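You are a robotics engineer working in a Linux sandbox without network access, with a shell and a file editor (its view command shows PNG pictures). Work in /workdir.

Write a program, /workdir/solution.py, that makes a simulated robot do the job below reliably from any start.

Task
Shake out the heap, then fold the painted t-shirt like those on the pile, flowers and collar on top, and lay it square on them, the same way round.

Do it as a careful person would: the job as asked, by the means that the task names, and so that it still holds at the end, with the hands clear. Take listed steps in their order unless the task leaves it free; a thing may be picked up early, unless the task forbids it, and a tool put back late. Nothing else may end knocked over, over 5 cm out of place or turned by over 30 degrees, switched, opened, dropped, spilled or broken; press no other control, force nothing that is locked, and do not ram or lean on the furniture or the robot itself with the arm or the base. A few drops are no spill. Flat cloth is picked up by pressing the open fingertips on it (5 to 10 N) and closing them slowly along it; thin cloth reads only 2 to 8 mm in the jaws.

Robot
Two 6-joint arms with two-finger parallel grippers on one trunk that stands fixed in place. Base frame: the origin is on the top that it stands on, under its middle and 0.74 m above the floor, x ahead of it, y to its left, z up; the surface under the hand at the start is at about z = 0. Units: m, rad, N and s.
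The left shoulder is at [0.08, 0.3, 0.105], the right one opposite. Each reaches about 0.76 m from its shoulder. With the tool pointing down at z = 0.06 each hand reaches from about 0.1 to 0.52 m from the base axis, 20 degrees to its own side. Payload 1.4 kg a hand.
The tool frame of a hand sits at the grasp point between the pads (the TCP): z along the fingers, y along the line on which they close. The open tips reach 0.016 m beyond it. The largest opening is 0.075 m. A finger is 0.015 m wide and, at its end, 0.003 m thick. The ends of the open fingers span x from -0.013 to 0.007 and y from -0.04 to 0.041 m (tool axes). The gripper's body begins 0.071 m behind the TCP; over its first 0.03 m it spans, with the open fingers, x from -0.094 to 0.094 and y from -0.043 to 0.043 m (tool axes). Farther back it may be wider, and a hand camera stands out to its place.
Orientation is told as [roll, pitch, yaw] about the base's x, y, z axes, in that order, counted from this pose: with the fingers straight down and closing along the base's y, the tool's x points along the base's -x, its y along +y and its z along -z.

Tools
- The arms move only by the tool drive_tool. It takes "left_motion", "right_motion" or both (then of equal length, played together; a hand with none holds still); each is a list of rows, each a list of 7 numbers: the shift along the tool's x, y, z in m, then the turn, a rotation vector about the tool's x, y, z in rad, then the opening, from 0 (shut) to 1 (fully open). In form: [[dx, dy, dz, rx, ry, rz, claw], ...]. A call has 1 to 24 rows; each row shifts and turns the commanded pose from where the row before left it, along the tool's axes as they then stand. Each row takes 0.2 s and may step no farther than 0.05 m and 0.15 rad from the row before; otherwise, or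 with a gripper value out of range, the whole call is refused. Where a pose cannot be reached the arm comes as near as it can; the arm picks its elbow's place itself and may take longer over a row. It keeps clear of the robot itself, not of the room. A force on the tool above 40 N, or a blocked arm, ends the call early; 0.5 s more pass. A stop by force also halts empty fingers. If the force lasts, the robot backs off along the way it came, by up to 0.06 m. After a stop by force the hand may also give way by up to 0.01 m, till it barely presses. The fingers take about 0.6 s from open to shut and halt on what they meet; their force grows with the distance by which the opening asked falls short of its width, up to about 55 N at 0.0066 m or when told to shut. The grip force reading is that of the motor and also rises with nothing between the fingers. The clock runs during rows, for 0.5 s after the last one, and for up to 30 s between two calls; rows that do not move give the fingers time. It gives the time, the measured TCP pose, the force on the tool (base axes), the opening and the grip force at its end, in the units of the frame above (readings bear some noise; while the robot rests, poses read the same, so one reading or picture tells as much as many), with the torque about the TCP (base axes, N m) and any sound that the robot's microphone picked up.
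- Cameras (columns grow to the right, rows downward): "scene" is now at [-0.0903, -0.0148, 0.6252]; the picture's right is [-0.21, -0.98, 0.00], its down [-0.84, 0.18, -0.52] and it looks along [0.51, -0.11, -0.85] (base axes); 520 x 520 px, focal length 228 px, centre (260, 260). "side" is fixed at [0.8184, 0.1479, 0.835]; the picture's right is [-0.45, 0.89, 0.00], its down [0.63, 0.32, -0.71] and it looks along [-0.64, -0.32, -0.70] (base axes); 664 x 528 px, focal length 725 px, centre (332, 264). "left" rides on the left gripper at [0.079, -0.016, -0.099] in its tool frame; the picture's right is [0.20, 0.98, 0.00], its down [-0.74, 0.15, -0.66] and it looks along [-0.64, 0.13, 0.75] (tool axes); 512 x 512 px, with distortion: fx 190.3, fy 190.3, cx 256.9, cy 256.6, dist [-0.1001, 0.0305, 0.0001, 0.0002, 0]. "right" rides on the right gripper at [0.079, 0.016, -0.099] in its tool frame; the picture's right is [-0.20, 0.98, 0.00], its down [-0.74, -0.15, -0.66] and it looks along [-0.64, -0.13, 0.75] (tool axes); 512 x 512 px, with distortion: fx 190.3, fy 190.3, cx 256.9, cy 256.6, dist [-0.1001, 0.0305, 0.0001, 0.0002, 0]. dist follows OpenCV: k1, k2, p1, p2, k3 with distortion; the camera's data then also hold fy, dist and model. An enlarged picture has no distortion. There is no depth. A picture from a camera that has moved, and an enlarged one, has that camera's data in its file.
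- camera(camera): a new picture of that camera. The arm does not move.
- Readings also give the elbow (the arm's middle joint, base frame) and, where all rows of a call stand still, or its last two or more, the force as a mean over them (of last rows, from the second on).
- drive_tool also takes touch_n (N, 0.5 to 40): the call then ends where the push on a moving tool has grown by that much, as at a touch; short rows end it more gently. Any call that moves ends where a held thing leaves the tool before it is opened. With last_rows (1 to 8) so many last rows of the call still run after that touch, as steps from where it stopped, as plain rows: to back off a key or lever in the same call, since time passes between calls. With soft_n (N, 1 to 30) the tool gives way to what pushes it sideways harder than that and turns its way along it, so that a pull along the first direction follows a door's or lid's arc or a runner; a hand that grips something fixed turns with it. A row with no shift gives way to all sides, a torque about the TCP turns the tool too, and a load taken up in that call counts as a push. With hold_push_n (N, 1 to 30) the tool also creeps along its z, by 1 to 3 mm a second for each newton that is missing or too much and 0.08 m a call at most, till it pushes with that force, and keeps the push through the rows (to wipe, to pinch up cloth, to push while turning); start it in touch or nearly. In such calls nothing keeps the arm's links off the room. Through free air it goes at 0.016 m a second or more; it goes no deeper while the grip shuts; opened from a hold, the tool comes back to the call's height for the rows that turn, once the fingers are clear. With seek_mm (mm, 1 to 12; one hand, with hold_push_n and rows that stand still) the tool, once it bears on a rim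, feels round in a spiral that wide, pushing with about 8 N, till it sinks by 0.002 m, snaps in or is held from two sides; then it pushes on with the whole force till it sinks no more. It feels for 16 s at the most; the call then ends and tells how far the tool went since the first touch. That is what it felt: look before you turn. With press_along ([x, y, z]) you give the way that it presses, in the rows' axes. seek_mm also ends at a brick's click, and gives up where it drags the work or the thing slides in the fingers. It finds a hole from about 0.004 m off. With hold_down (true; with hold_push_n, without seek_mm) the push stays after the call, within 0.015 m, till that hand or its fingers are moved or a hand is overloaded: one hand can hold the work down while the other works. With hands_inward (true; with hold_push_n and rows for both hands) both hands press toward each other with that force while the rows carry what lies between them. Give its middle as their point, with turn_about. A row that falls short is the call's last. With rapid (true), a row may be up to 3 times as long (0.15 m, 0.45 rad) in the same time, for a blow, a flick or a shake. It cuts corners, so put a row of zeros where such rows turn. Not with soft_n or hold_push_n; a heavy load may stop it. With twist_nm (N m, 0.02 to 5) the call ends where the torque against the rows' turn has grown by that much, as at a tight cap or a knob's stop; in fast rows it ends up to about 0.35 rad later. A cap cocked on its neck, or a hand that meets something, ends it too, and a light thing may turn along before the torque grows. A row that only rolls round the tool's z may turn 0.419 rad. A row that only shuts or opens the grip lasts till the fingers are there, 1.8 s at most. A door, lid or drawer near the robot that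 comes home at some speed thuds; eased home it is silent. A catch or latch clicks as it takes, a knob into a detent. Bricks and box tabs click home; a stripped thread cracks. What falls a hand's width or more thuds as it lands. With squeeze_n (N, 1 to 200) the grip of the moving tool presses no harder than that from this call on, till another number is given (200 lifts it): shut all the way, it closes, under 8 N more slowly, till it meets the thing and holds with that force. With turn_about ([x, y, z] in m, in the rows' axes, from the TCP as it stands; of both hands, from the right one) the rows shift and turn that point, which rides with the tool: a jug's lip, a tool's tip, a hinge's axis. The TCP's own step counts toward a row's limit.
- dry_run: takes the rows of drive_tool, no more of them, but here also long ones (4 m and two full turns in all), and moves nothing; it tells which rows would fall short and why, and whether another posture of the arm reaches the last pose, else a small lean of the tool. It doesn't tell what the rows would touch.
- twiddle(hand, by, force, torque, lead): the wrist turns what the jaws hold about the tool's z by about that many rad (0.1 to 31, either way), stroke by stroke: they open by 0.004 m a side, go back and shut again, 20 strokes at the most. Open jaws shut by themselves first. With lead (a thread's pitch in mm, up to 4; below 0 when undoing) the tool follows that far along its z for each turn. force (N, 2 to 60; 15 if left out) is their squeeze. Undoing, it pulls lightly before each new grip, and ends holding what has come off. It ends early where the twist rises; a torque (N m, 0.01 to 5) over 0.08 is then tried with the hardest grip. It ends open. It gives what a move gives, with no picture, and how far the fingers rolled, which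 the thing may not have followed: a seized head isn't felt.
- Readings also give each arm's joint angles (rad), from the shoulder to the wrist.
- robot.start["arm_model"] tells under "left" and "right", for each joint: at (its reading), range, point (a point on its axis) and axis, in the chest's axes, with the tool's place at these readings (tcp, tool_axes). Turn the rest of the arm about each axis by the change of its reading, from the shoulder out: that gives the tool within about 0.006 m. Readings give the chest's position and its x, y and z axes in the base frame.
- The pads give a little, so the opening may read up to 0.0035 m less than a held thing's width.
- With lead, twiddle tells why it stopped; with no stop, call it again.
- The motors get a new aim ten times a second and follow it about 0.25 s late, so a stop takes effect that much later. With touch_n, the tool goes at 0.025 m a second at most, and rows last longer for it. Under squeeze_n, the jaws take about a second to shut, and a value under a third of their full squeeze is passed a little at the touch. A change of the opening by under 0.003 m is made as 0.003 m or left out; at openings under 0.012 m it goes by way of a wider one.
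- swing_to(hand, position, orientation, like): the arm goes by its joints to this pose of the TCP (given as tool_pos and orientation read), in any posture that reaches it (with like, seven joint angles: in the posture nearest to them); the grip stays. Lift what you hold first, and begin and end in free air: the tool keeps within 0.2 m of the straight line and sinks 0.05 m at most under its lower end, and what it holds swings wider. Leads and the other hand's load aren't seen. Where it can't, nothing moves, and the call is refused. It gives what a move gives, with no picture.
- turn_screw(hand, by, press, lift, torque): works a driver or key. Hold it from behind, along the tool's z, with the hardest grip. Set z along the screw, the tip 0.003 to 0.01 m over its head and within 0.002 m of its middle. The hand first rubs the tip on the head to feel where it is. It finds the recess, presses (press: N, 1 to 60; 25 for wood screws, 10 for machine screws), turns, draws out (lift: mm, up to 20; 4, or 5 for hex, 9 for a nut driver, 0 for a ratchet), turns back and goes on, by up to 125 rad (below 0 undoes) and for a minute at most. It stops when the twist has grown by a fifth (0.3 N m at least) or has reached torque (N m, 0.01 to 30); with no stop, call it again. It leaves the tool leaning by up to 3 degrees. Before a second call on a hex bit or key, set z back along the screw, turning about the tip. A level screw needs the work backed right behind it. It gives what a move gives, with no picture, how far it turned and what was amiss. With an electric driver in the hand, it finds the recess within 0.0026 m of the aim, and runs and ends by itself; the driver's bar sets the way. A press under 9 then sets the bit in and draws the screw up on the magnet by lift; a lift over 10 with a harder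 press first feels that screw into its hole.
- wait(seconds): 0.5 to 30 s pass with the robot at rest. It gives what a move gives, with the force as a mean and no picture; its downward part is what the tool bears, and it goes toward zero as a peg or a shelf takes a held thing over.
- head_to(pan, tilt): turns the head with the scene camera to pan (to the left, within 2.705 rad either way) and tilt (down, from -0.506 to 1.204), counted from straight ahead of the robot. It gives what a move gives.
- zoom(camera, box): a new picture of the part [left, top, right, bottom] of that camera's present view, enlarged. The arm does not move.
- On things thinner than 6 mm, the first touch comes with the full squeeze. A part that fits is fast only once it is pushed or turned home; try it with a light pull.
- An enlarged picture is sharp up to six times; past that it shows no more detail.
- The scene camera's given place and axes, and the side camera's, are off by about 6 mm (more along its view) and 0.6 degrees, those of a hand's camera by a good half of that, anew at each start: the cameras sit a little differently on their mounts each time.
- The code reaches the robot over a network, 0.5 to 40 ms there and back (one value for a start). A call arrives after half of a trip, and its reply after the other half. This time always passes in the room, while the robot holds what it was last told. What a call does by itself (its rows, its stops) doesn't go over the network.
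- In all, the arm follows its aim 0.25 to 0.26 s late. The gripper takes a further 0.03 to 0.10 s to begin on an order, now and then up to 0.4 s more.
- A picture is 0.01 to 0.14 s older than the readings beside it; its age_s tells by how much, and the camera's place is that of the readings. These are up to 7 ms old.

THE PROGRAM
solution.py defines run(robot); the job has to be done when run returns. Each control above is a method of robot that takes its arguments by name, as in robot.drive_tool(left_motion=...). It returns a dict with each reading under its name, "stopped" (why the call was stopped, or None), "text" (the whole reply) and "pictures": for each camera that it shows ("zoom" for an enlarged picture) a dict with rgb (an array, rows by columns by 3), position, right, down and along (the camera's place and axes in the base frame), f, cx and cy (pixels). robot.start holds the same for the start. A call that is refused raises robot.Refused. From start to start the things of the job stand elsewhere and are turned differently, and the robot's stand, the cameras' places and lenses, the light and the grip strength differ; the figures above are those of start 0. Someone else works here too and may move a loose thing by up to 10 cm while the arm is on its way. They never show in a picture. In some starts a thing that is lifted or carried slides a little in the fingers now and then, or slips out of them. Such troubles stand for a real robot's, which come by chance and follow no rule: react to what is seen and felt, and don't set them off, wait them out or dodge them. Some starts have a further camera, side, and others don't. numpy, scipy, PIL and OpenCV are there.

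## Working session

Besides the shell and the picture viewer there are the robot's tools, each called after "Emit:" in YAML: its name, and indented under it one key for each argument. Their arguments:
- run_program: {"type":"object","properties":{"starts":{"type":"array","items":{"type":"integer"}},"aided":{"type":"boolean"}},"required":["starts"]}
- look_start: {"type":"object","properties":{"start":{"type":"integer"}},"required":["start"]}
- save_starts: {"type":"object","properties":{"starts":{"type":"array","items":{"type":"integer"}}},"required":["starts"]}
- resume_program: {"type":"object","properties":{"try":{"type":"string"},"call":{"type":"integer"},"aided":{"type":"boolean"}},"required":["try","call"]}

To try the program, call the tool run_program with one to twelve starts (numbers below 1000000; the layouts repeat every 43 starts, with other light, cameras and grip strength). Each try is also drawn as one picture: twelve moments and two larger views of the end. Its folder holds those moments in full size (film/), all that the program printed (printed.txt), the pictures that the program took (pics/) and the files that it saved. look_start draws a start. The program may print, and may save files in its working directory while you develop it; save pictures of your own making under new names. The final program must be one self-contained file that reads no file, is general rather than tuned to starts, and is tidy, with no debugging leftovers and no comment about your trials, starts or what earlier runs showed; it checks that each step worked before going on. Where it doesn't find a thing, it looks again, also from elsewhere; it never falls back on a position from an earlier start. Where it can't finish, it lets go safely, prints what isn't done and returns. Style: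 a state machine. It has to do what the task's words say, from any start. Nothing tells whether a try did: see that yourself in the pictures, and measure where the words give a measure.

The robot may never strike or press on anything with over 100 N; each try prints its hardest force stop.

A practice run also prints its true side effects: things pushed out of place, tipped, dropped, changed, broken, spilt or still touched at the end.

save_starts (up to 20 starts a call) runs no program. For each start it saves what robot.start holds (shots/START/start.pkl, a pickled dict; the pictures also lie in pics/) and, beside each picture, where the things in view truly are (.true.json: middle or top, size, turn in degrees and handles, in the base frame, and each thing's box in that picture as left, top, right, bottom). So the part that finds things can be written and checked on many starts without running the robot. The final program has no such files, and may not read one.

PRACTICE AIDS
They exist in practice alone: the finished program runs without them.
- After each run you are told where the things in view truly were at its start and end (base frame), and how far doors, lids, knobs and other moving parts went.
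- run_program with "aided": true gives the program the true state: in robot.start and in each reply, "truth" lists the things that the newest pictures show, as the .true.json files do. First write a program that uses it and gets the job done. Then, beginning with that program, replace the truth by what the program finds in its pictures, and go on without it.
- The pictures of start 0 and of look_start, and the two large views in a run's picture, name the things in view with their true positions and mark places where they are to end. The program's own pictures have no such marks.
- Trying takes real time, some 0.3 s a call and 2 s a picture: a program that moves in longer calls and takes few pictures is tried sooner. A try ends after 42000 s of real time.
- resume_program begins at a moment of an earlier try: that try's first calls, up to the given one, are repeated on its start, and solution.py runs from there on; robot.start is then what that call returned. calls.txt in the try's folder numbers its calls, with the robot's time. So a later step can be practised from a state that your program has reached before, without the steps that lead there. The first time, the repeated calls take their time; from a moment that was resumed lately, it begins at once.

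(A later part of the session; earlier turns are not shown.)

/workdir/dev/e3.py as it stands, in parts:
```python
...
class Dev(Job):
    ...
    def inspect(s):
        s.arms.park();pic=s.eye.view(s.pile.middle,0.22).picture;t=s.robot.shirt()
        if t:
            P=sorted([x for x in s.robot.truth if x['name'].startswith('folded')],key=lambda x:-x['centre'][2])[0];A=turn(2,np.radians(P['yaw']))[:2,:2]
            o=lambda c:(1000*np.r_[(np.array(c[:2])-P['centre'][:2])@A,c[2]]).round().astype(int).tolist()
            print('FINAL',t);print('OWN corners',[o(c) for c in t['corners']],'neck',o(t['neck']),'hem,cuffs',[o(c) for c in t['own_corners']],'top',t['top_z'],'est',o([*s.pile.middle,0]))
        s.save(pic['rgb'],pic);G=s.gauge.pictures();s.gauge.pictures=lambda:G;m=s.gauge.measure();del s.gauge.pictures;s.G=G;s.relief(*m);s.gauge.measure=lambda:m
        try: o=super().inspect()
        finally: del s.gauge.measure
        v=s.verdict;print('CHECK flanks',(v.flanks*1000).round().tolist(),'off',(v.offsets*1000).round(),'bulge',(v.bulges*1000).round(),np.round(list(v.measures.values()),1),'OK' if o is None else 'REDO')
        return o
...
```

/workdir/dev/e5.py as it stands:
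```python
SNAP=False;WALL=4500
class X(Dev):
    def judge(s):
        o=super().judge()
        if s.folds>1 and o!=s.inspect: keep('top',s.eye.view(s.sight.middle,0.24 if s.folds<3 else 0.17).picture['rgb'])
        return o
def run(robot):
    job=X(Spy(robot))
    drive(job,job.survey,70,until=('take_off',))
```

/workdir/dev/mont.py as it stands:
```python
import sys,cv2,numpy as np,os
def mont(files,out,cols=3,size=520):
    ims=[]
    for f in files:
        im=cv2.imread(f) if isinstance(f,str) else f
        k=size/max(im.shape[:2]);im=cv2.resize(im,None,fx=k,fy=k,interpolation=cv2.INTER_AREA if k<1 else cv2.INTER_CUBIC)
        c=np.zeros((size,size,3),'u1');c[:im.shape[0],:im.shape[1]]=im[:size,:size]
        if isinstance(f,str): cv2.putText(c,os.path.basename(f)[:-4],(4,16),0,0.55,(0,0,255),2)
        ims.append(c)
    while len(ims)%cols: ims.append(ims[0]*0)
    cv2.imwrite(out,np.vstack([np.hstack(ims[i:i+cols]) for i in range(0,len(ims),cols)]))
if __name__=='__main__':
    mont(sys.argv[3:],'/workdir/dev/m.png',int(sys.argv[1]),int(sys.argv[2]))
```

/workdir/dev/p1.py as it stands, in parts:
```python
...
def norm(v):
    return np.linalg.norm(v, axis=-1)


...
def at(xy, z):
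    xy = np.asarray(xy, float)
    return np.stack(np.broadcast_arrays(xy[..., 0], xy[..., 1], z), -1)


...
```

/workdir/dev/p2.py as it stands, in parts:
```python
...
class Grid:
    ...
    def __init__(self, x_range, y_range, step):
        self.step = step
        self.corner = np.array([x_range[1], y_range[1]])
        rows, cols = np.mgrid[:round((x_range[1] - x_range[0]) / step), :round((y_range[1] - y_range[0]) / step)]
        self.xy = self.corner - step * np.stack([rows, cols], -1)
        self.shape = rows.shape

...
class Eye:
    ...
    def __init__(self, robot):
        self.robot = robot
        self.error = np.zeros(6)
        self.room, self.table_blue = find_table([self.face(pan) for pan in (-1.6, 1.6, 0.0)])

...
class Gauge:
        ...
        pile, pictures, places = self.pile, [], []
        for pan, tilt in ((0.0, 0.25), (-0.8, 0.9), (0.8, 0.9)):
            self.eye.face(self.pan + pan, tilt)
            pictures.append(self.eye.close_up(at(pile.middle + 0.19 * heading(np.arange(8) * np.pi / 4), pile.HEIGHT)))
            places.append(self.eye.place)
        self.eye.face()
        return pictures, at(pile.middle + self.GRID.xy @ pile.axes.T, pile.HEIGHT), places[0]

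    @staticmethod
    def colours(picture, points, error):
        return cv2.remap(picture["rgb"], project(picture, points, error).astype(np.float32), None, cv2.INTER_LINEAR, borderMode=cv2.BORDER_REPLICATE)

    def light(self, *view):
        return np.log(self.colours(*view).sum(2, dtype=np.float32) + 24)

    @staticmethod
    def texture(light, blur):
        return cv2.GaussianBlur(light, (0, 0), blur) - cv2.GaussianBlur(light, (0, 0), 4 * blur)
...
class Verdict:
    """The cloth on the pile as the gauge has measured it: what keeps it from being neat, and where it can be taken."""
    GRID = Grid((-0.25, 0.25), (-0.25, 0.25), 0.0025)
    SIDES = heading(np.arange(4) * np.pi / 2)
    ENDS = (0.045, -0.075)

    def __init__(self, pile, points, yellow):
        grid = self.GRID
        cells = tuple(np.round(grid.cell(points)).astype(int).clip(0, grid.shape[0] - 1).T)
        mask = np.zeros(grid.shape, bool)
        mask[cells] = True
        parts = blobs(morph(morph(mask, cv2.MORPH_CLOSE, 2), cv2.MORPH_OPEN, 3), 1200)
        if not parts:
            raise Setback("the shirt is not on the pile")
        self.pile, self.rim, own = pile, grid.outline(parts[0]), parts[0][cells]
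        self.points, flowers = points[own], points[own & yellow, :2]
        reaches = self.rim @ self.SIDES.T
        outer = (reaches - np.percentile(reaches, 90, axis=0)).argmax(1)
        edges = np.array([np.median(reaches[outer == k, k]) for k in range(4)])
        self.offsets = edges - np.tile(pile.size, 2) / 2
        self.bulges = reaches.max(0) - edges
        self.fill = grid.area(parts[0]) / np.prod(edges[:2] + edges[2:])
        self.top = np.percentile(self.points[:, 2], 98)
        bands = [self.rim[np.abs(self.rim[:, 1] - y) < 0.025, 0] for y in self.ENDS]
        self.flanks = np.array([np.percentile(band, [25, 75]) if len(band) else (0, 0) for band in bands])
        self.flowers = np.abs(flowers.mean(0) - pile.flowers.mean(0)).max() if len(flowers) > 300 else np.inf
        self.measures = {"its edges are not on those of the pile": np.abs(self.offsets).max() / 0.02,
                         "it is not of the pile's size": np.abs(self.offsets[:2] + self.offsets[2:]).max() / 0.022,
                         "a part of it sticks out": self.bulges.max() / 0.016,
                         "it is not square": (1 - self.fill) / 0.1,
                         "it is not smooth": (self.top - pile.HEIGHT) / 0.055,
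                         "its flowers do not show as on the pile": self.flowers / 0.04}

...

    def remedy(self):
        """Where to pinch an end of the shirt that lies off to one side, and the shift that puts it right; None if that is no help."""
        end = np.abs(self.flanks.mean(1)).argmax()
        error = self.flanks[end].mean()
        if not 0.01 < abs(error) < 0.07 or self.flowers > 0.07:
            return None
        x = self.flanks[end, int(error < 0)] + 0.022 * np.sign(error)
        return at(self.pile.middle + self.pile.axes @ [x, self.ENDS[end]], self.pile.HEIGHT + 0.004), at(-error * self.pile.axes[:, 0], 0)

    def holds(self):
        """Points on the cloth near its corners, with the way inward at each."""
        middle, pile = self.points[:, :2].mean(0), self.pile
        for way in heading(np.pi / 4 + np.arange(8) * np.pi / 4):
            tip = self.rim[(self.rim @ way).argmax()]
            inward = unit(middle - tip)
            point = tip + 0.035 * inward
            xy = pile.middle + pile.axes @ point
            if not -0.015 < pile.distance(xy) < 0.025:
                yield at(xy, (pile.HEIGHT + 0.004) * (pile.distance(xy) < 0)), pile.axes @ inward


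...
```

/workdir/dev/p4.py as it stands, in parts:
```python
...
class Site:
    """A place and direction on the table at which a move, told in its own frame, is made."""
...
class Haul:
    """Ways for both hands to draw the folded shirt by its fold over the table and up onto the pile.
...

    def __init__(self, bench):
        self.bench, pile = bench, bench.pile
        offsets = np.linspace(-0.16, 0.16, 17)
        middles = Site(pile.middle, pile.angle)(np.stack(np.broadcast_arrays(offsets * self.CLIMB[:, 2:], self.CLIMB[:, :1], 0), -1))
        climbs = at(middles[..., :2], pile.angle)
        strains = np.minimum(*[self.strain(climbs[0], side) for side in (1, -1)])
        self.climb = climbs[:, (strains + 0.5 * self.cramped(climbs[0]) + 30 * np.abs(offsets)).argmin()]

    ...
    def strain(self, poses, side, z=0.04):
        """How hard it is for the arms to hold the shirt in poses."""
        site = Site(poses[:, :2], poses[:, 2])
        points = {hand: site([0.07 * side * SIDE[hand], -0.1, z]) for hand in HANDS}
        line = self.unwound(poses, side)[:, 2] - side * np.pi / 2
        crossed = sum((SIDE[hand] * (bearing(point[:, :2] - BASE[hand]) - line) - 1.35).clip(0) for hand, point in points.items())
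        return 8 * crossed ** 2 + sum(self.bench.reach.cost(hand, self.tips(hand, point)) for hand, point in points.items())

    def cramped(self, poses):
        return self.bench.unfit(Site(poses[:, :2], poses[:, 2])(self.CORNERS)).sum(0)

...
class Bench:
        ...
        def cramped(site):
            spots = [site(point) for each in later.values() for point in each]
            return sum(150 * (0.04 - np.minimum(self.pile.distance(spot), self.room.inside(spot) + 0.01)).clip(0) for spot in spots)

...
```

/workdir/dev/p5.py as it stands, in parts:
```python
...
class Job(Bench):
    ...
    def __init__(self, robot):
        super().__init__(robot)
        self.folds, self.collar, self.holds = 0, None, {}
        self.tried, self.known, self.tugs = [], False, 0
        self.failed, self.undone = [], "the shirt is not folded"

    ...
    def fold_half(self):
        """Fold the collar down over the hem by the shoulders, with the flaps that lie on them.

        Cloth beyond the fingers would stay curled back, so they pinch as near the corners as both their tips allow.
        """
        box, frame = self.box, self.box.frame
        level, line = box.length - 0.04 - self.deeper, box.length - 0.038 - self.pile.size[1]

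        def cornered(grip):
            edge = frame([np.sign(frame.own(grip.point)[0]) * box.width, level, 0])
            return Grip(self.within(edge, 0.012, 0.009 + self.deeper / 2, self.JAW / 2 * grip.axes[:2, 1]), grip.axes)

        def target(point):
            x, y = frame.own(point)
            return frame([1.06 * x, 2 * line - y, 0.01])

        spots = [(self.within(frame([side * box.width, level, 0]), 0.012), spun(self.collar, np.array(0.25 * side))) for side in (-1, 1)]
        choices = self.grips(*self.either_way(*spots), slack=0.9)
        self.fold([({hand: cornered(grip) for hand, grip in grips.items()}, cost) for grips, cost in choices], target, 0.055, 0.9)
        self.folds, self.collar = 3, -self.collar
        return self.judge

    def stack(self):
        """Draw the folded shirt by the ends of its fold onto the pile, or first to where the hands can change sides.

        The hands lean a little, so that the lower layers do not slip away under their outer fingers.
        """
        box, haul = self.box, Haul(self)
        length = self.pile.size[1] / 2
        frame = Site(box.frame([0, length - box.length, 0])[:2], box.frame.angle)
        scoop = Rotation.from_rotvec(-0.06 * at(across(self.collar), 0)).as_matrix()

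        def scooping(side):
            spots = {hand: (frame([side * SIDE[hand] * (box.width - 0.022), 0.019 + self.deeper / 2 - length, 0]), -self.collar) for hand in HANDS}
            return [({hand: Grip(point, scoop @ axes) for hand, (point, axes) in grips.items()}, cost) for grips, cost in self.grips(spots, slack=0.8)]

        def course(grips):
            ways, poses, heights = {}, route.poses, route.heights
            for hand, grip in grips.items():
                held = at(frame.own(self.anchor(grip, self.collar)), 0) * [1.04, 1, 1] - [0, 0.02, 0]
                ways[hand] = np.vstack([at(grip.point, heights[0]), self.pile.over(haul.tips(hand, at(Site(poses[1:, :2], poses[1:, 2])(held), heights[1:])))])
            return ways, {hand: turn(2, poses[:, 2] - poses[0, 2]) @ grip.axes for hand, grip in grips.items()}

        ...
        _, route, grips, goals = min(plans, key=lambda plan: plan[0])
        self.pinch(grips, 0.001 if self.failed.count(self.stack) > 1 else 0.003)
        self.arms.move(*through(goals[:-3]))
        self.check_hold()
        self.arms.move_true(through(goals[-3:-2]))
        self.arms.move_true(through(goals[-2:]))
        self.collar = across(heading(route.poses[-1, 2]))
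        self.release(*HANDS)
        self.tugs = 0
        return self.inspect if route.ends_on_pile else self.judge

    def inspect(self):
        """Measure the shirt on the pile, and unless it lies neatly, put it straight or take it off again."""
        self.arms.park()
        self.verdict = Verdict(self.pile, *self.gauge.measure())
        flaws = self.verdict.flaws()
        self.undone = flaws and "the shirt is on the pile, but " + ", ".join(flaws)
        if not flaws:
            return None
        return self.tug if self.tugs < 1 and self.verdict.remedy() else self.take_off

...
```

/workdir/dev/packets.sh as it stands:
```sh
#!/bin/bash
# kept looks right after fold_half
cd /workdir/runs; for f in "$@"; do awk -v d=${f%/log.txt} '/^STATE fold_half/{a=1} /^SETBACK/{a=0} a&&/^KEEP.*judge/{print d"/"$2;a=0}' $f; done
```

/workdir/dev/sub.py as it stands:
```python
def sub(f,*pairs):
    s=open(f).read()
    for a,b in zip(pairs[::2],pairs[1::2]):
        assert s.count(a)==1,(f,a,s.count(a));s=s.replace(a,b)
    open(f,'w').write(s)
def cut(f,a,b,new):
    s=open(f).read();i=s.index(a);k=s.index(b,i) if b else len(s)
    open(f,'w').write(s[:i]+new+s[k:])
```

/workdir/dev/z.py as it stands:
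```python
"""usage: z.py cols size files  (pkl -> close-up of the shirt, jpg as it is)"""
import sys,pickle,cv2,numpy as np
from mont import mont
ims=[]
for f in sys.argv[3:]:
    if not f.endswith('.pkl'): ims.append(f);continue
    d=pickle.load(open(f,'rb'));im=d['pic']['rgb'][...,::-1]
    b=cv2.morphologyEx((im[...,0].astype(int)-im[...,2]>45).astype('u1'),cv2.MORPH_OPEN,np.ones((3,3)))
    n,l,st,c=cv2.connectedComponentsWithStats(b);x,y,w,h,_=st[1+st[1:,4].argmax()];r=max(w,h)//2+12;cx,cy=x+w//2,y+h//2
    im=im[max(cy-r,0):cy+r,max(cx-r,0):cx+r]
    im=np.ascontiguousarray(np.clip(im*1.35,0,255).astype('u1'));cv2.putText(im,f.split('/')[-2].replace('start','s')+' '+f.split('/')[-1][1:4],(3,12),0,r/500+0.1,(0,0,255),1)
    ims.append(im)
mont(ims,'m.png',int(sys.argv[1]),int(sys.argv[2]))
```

View /workdir/dev/m.png

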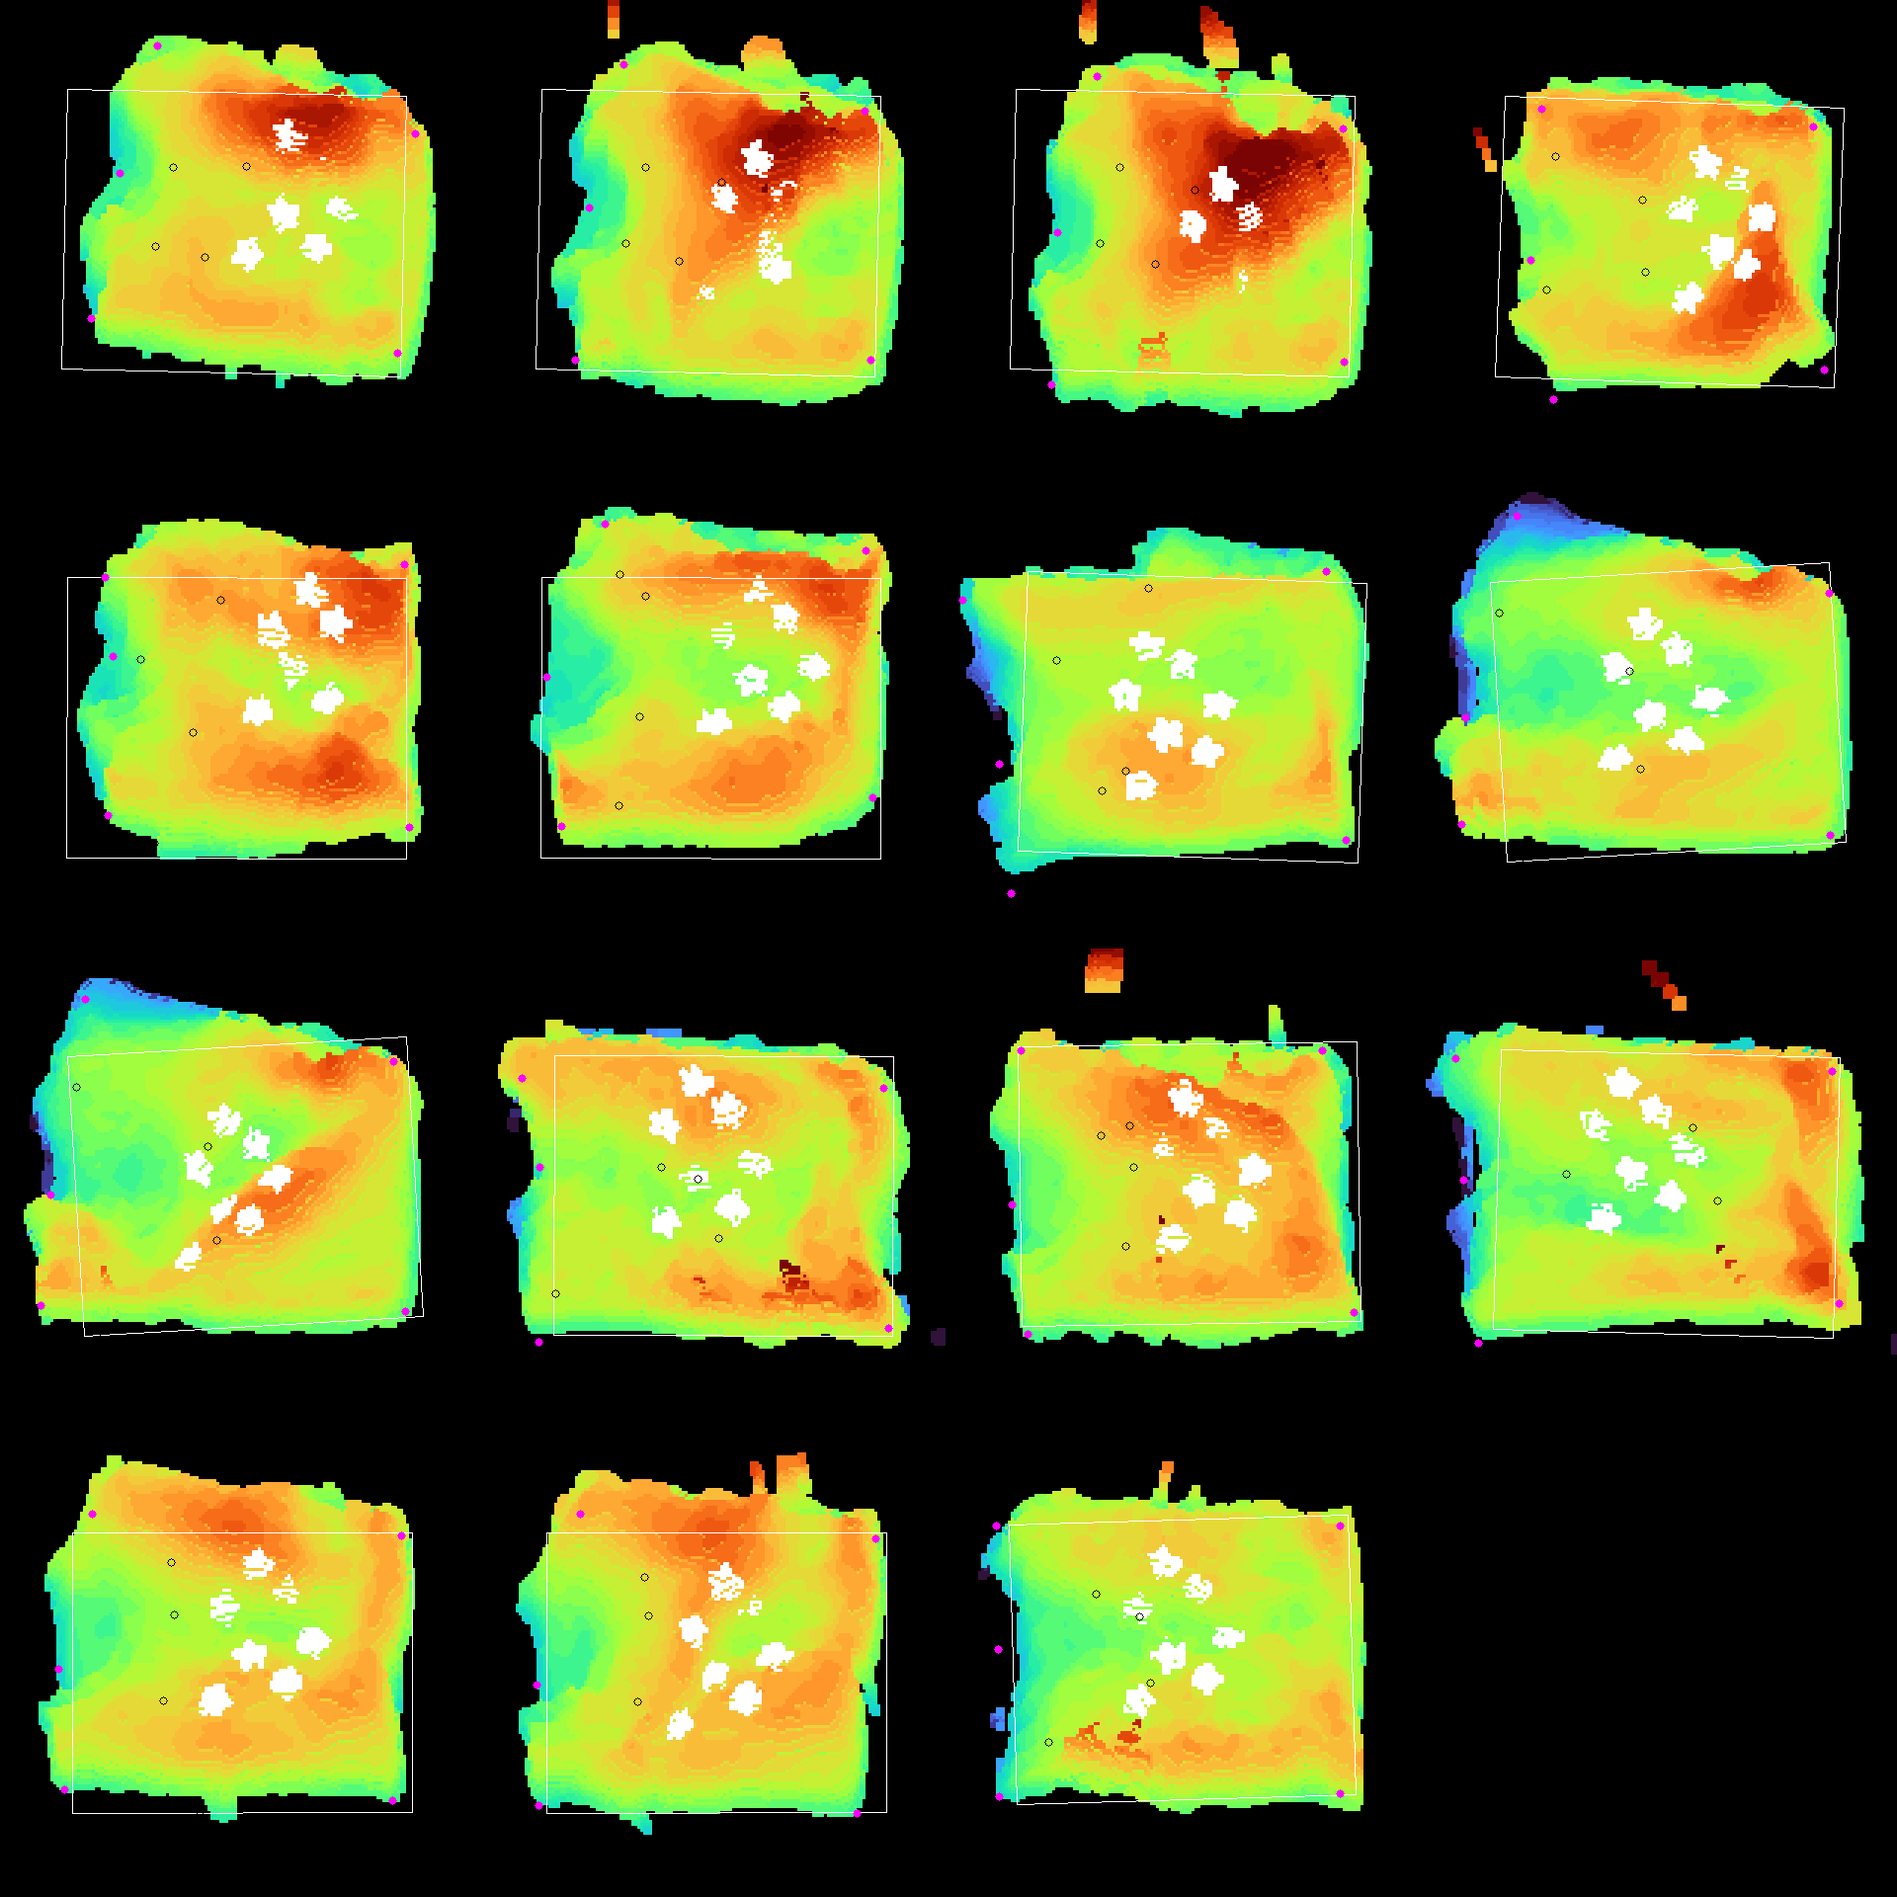

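```bash
cd /workdir/dev; grep -l 'STATE take_off' ../runs/*/log.txt; python3 z.py 7 280 ../runs/097_start19/k*.jpg ../runs/097_start29/k00*.jpg ../runs/097_start29/k01[01]*.jpg
```

```text
../runs/088_start23/log.txt
../runs/088_start9/log.txt
../runs/089_start0/log.txt
../runs/089_start14/log.txt
../runs/089_start19/log.txt
../runs/089_start21/log.txt
../runs/091_start16/log.txt
../runs/091_start9/log.txt
```

View /workdir/dev/m.png

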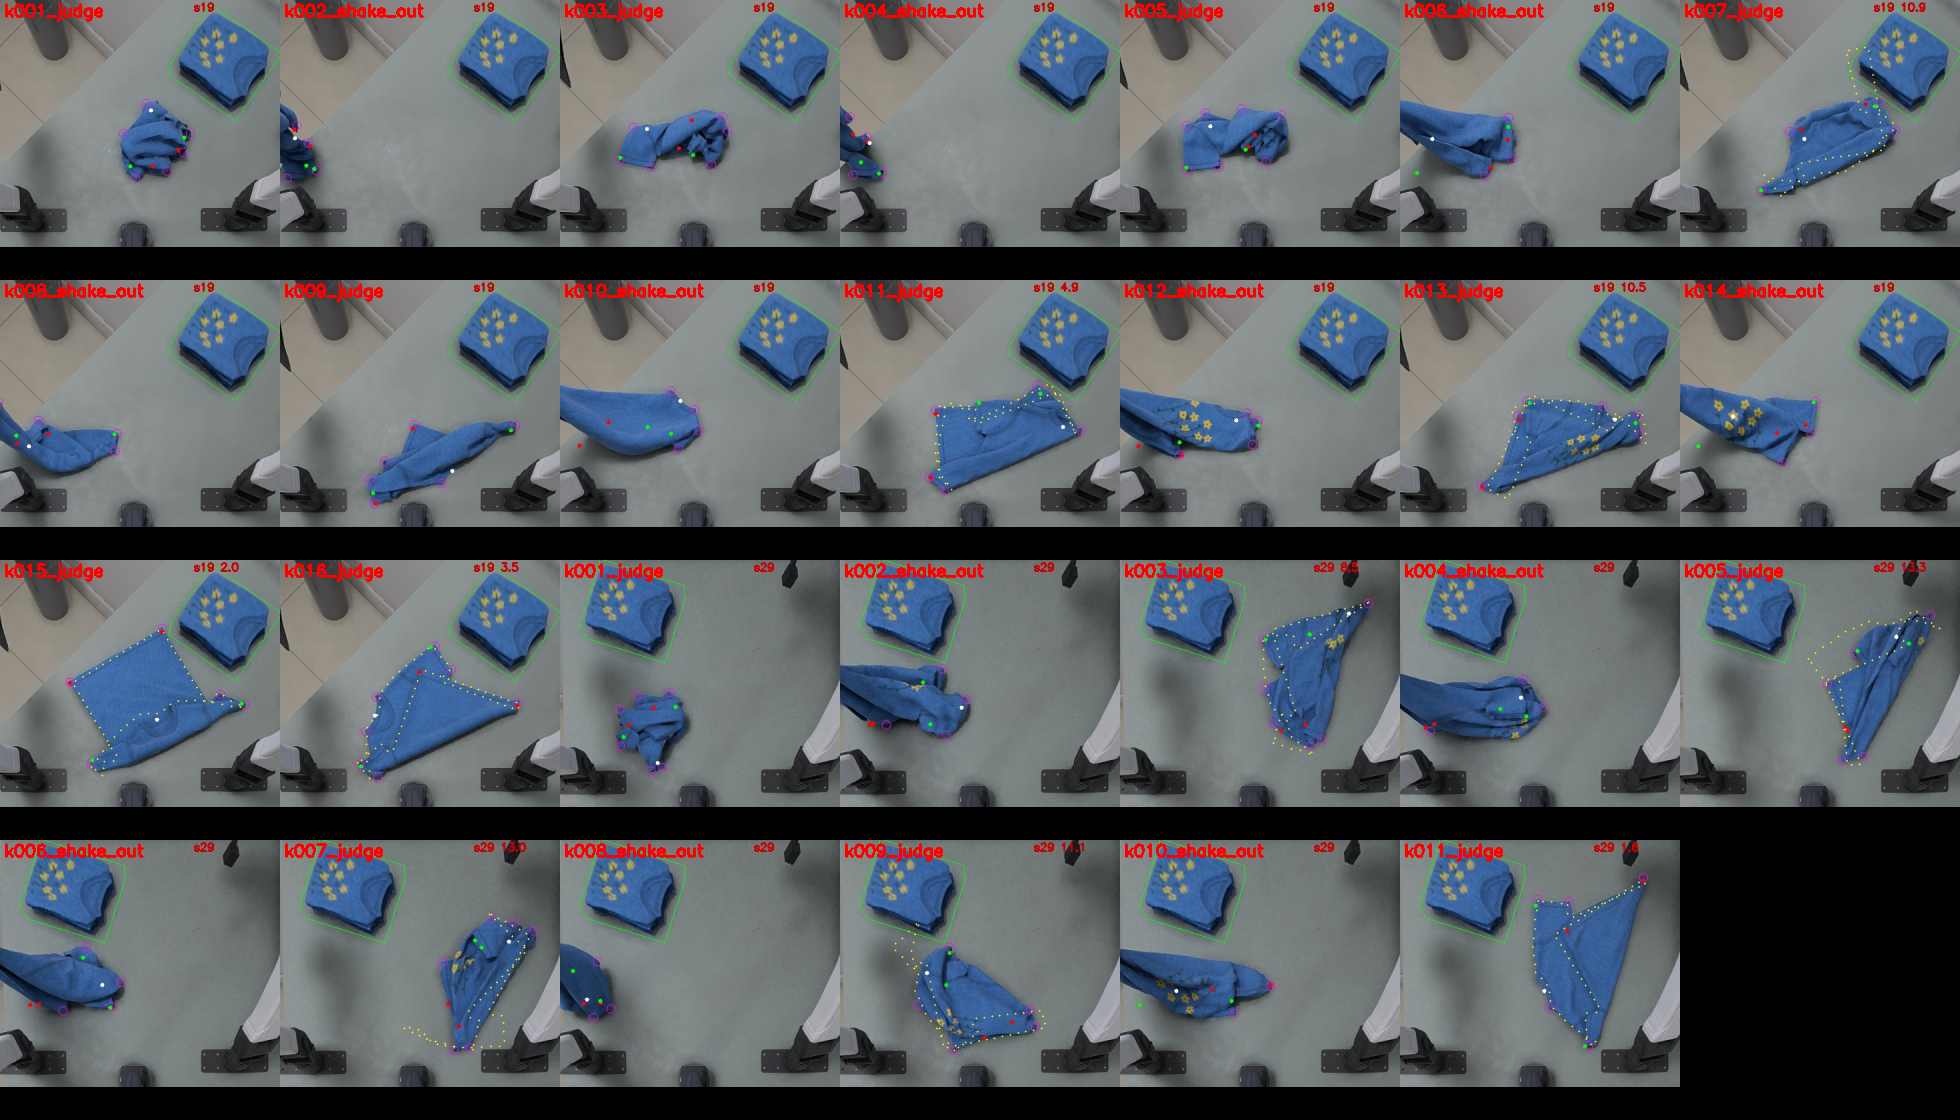

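```bash
cd /workdir/dev; for i in 2 4 5; do cp p$i.py old_p${i}e.txt; done; python3 - <<'EOF'
from sub import *
cut('p4.py','''    def __init__(self, bench):
        self.bench, pile''','''    @staticmethod
    def unwound''','''    def __init__(self, bench, frame=None):
        """Choose the way up; a shirt that lies beside the pile, in a frame, is first drawn farther round."""
        self.bench, pile = bench, bench.pile
        offsets, extras = np.mgrid[-0.16:0.161:0.02, 0:0.11:0.025].reshape(2, -1)
        lefts, _, shares = self.CLIMB.T[..., None]
        climbs = at(Site(pile.middle, pile.angle)(at(np.stack([offsets * shares, lefts + extras * shares.clip(0)], -1), 0)), pile.angle)
        costs = np.minimum(*[self.strain(climbs[0], side) for side in (1, -1)]) + 0.5 * self.cramped(climbs[0]) + 20 * np.abs(offsets) + 10 * extras
        if frame:
            costs += 80 * (np.abs(self.lag(frame, climbs)) - 0.012).clip(0)
        self.climb = climbs[:, costs.argmin()]

    def lag(self, frame, climbs):
        """How far to the side the tail of a shirt in a frame ends, if it follows the climbs like a trailer."""
        axes, tail = self.bench.pile.axes, frame([0, 0.03, 0])[:2]
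        marks = [frame([0, -0.1, 0])[:2], *(climbs[..., :2] - 0.1 * axes[:, 1])]
        for head in np.vstack([np.linspace(here, there, 8) for here, there in zip(marks, marks[1:])]):
            tail = head + (tail - head) / (norm(tail - head) / 0.13).clip(1)[:, None]
        return (tail - head) @ axes[:, 0]

''')
sub('p5.py','''        box, haul = self.box, Haul(self)
        length = self.pile.size[1] / 2
        frame = Site(box.frame([0, length - box.length, 0])[:2], box.frame.angle)
''','''        box, length = self.box, self.pile.size[1] / 2
        frame = Site(box.frame([0, length - box.length, 0])[:2], box.frame.angle)
        haul = Haul(self, frame)
''','[0, 0.02, 0]\n','[0, 0.024, 0]\n','box.length - 0.038 -','box.length - 0.032 -',
'''        self.tugs = 0
''','','self.tried, self.known, self.tugs = [], False, 0','self.tried, self.known = [], False')
cut('p5.py','''        return self.tug if''',None,'''        return self.take_off
''')
cut('p2.py','    def remedy','    def holds','')
sub('p2.py','''    ENDS = (0.045, -0.075)
''','','''        bands = [self.rim[np.abs(self.rim[:, 1] - y) < 0.025, 0] for y in self.ENDS]
        self.flanks = np.array([np.percentile(band, [25, 75]) if len(band) else (0, 0) for band in bands])
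''','','self.bulges.max() / 0.016','(self.bulges / [0.017, 0.022, 0.017, 0.017]).max()','self.flowers / 0.04','self.flowers / 0.065')
sub('e3.py',"'CHECK flanks',(v.flanks*1000).round().tolist(),'off'","'CHECK off'")
EOF
./mk.sh e3.py e5.py; cd ../runs; S=$(../dev/packets.sh 08[5-9]*/log.txt 091*/log.txt 095*/log.txt 096*/log.txt 097*/log.txt); cd ../dev; python3 t64.py $S
```

```text
built
085_start17/k004_judge cost 5.8 tries 1 tail [44, 103, 103] end [[0.086, -0.097], [-0.073, -0.096]]
086_start1/k004_judge cost 8.2 tries 1 tail [25, 80, 132] end [[0.076, -0.098], [-0.066, -0.093]]
087_start5/k004_judge cost 7.3 tries 1 tail [10, 41, 81] end [[-0.065, -0.098], [0.082, -0.087]]
088_start9/k008_judge cost 3.2 tries 1 tail [-1, -8, -18] end [[-0.081, -0.1], [0.088, -0.088]]
089_start0/k010_judge cost 6.4 tries 1 tail [36, 109, 137] end [[0.092, -0.103], [-0.071, -0.096]]
089_start12/k007_judge cost 5.5 tries 1 tail [18, 59, 75] end [[-0.063, -0.097], [0.075, -0.094]]
089_start14/k014_judge cost 3.8 tries 1 tail [25, 43, 48] end [[-0.071, -0.1], [0.084, -0.092]]
089_start18/k010_judge cost 8.0 tries 2 tail [25, 58, 63] end [[0.088, -0.1], [-0.067, -0.096]]
089_start19/k011_judge cost 8.7 tries 2 tail [42, 101, 115] end [[0.082, -0.103], [-0.069, -0.101]]
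089_start21/k016_judge cost 5.1 tries 1 tail [18, 31, 35] end [[-0.06, -0.1], [0.077, -0.089]]
089_start23/k009_judge cost 2.3 tries 1 tail [23, 44, 40] end [[0.084, -0.099], [-0.073, -0.096]]
089_start3/k014_judge cost 1.2 tries 1 tail [-134, -147, -155] end [[0.026, 0.178], [0.14, 0.262]]
091_start1/k010_judge cost 8.1 tries 2 tail [49, 113, 84] end [[0.078, -0.103], [-0.068, -0.1]]
091_start16/k010_judge cost 7.2 tries 1 tail [45, 129, 119] end [[0.079, -0.103], [-0.066, -0.1]]
091_start9/k009_judge cost 3.5 tries 1 tail [1, -2, -8] end [[-0.07, -0.099], [0.076, -0.088]]
095_start1/k002_judge cost 3.9 tries 1 tail [42, 83, 73] end [[0.083, -0.103], [-0.074, -0.096]]
096_start9/k002_judge cost 7.6 tries 2 tail [1, -3, -11] end [[-0.069, -0.101], [0.075, -0.097]]
097_start17/k011_judge cost 6.5 tries 1 tail [40, 94, 71] end [[0.083, -0.099], [-0.07, -0.1]]
097_start2/k010_judge cost 5.5 tries 1 tail [2, -3, -17] end [[-0.064, -0.101], [0.073, -0.091]]
097_start24/k011_judge cost 3.8 tries 1 tail [18, 31, 34] end [[-0.072, -0.1], [0.082, -0.096]]
097_start29/k016_judge cost 5.8 tries 1 tail [3, -2, -14] end [[-0.062, -0.101], [0.072, -0.091]]
097_start4/k008_judge cost 2.7 tries 1 tail [17, 33, 40] end [[-0.073, -0.099], [0.083, -0.09]]
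097_start8/k008_judge cost 3.5 tries 1 tail [24, 51, 65] end [[-0.07, -0.098], [0.081, -0.093]]
```

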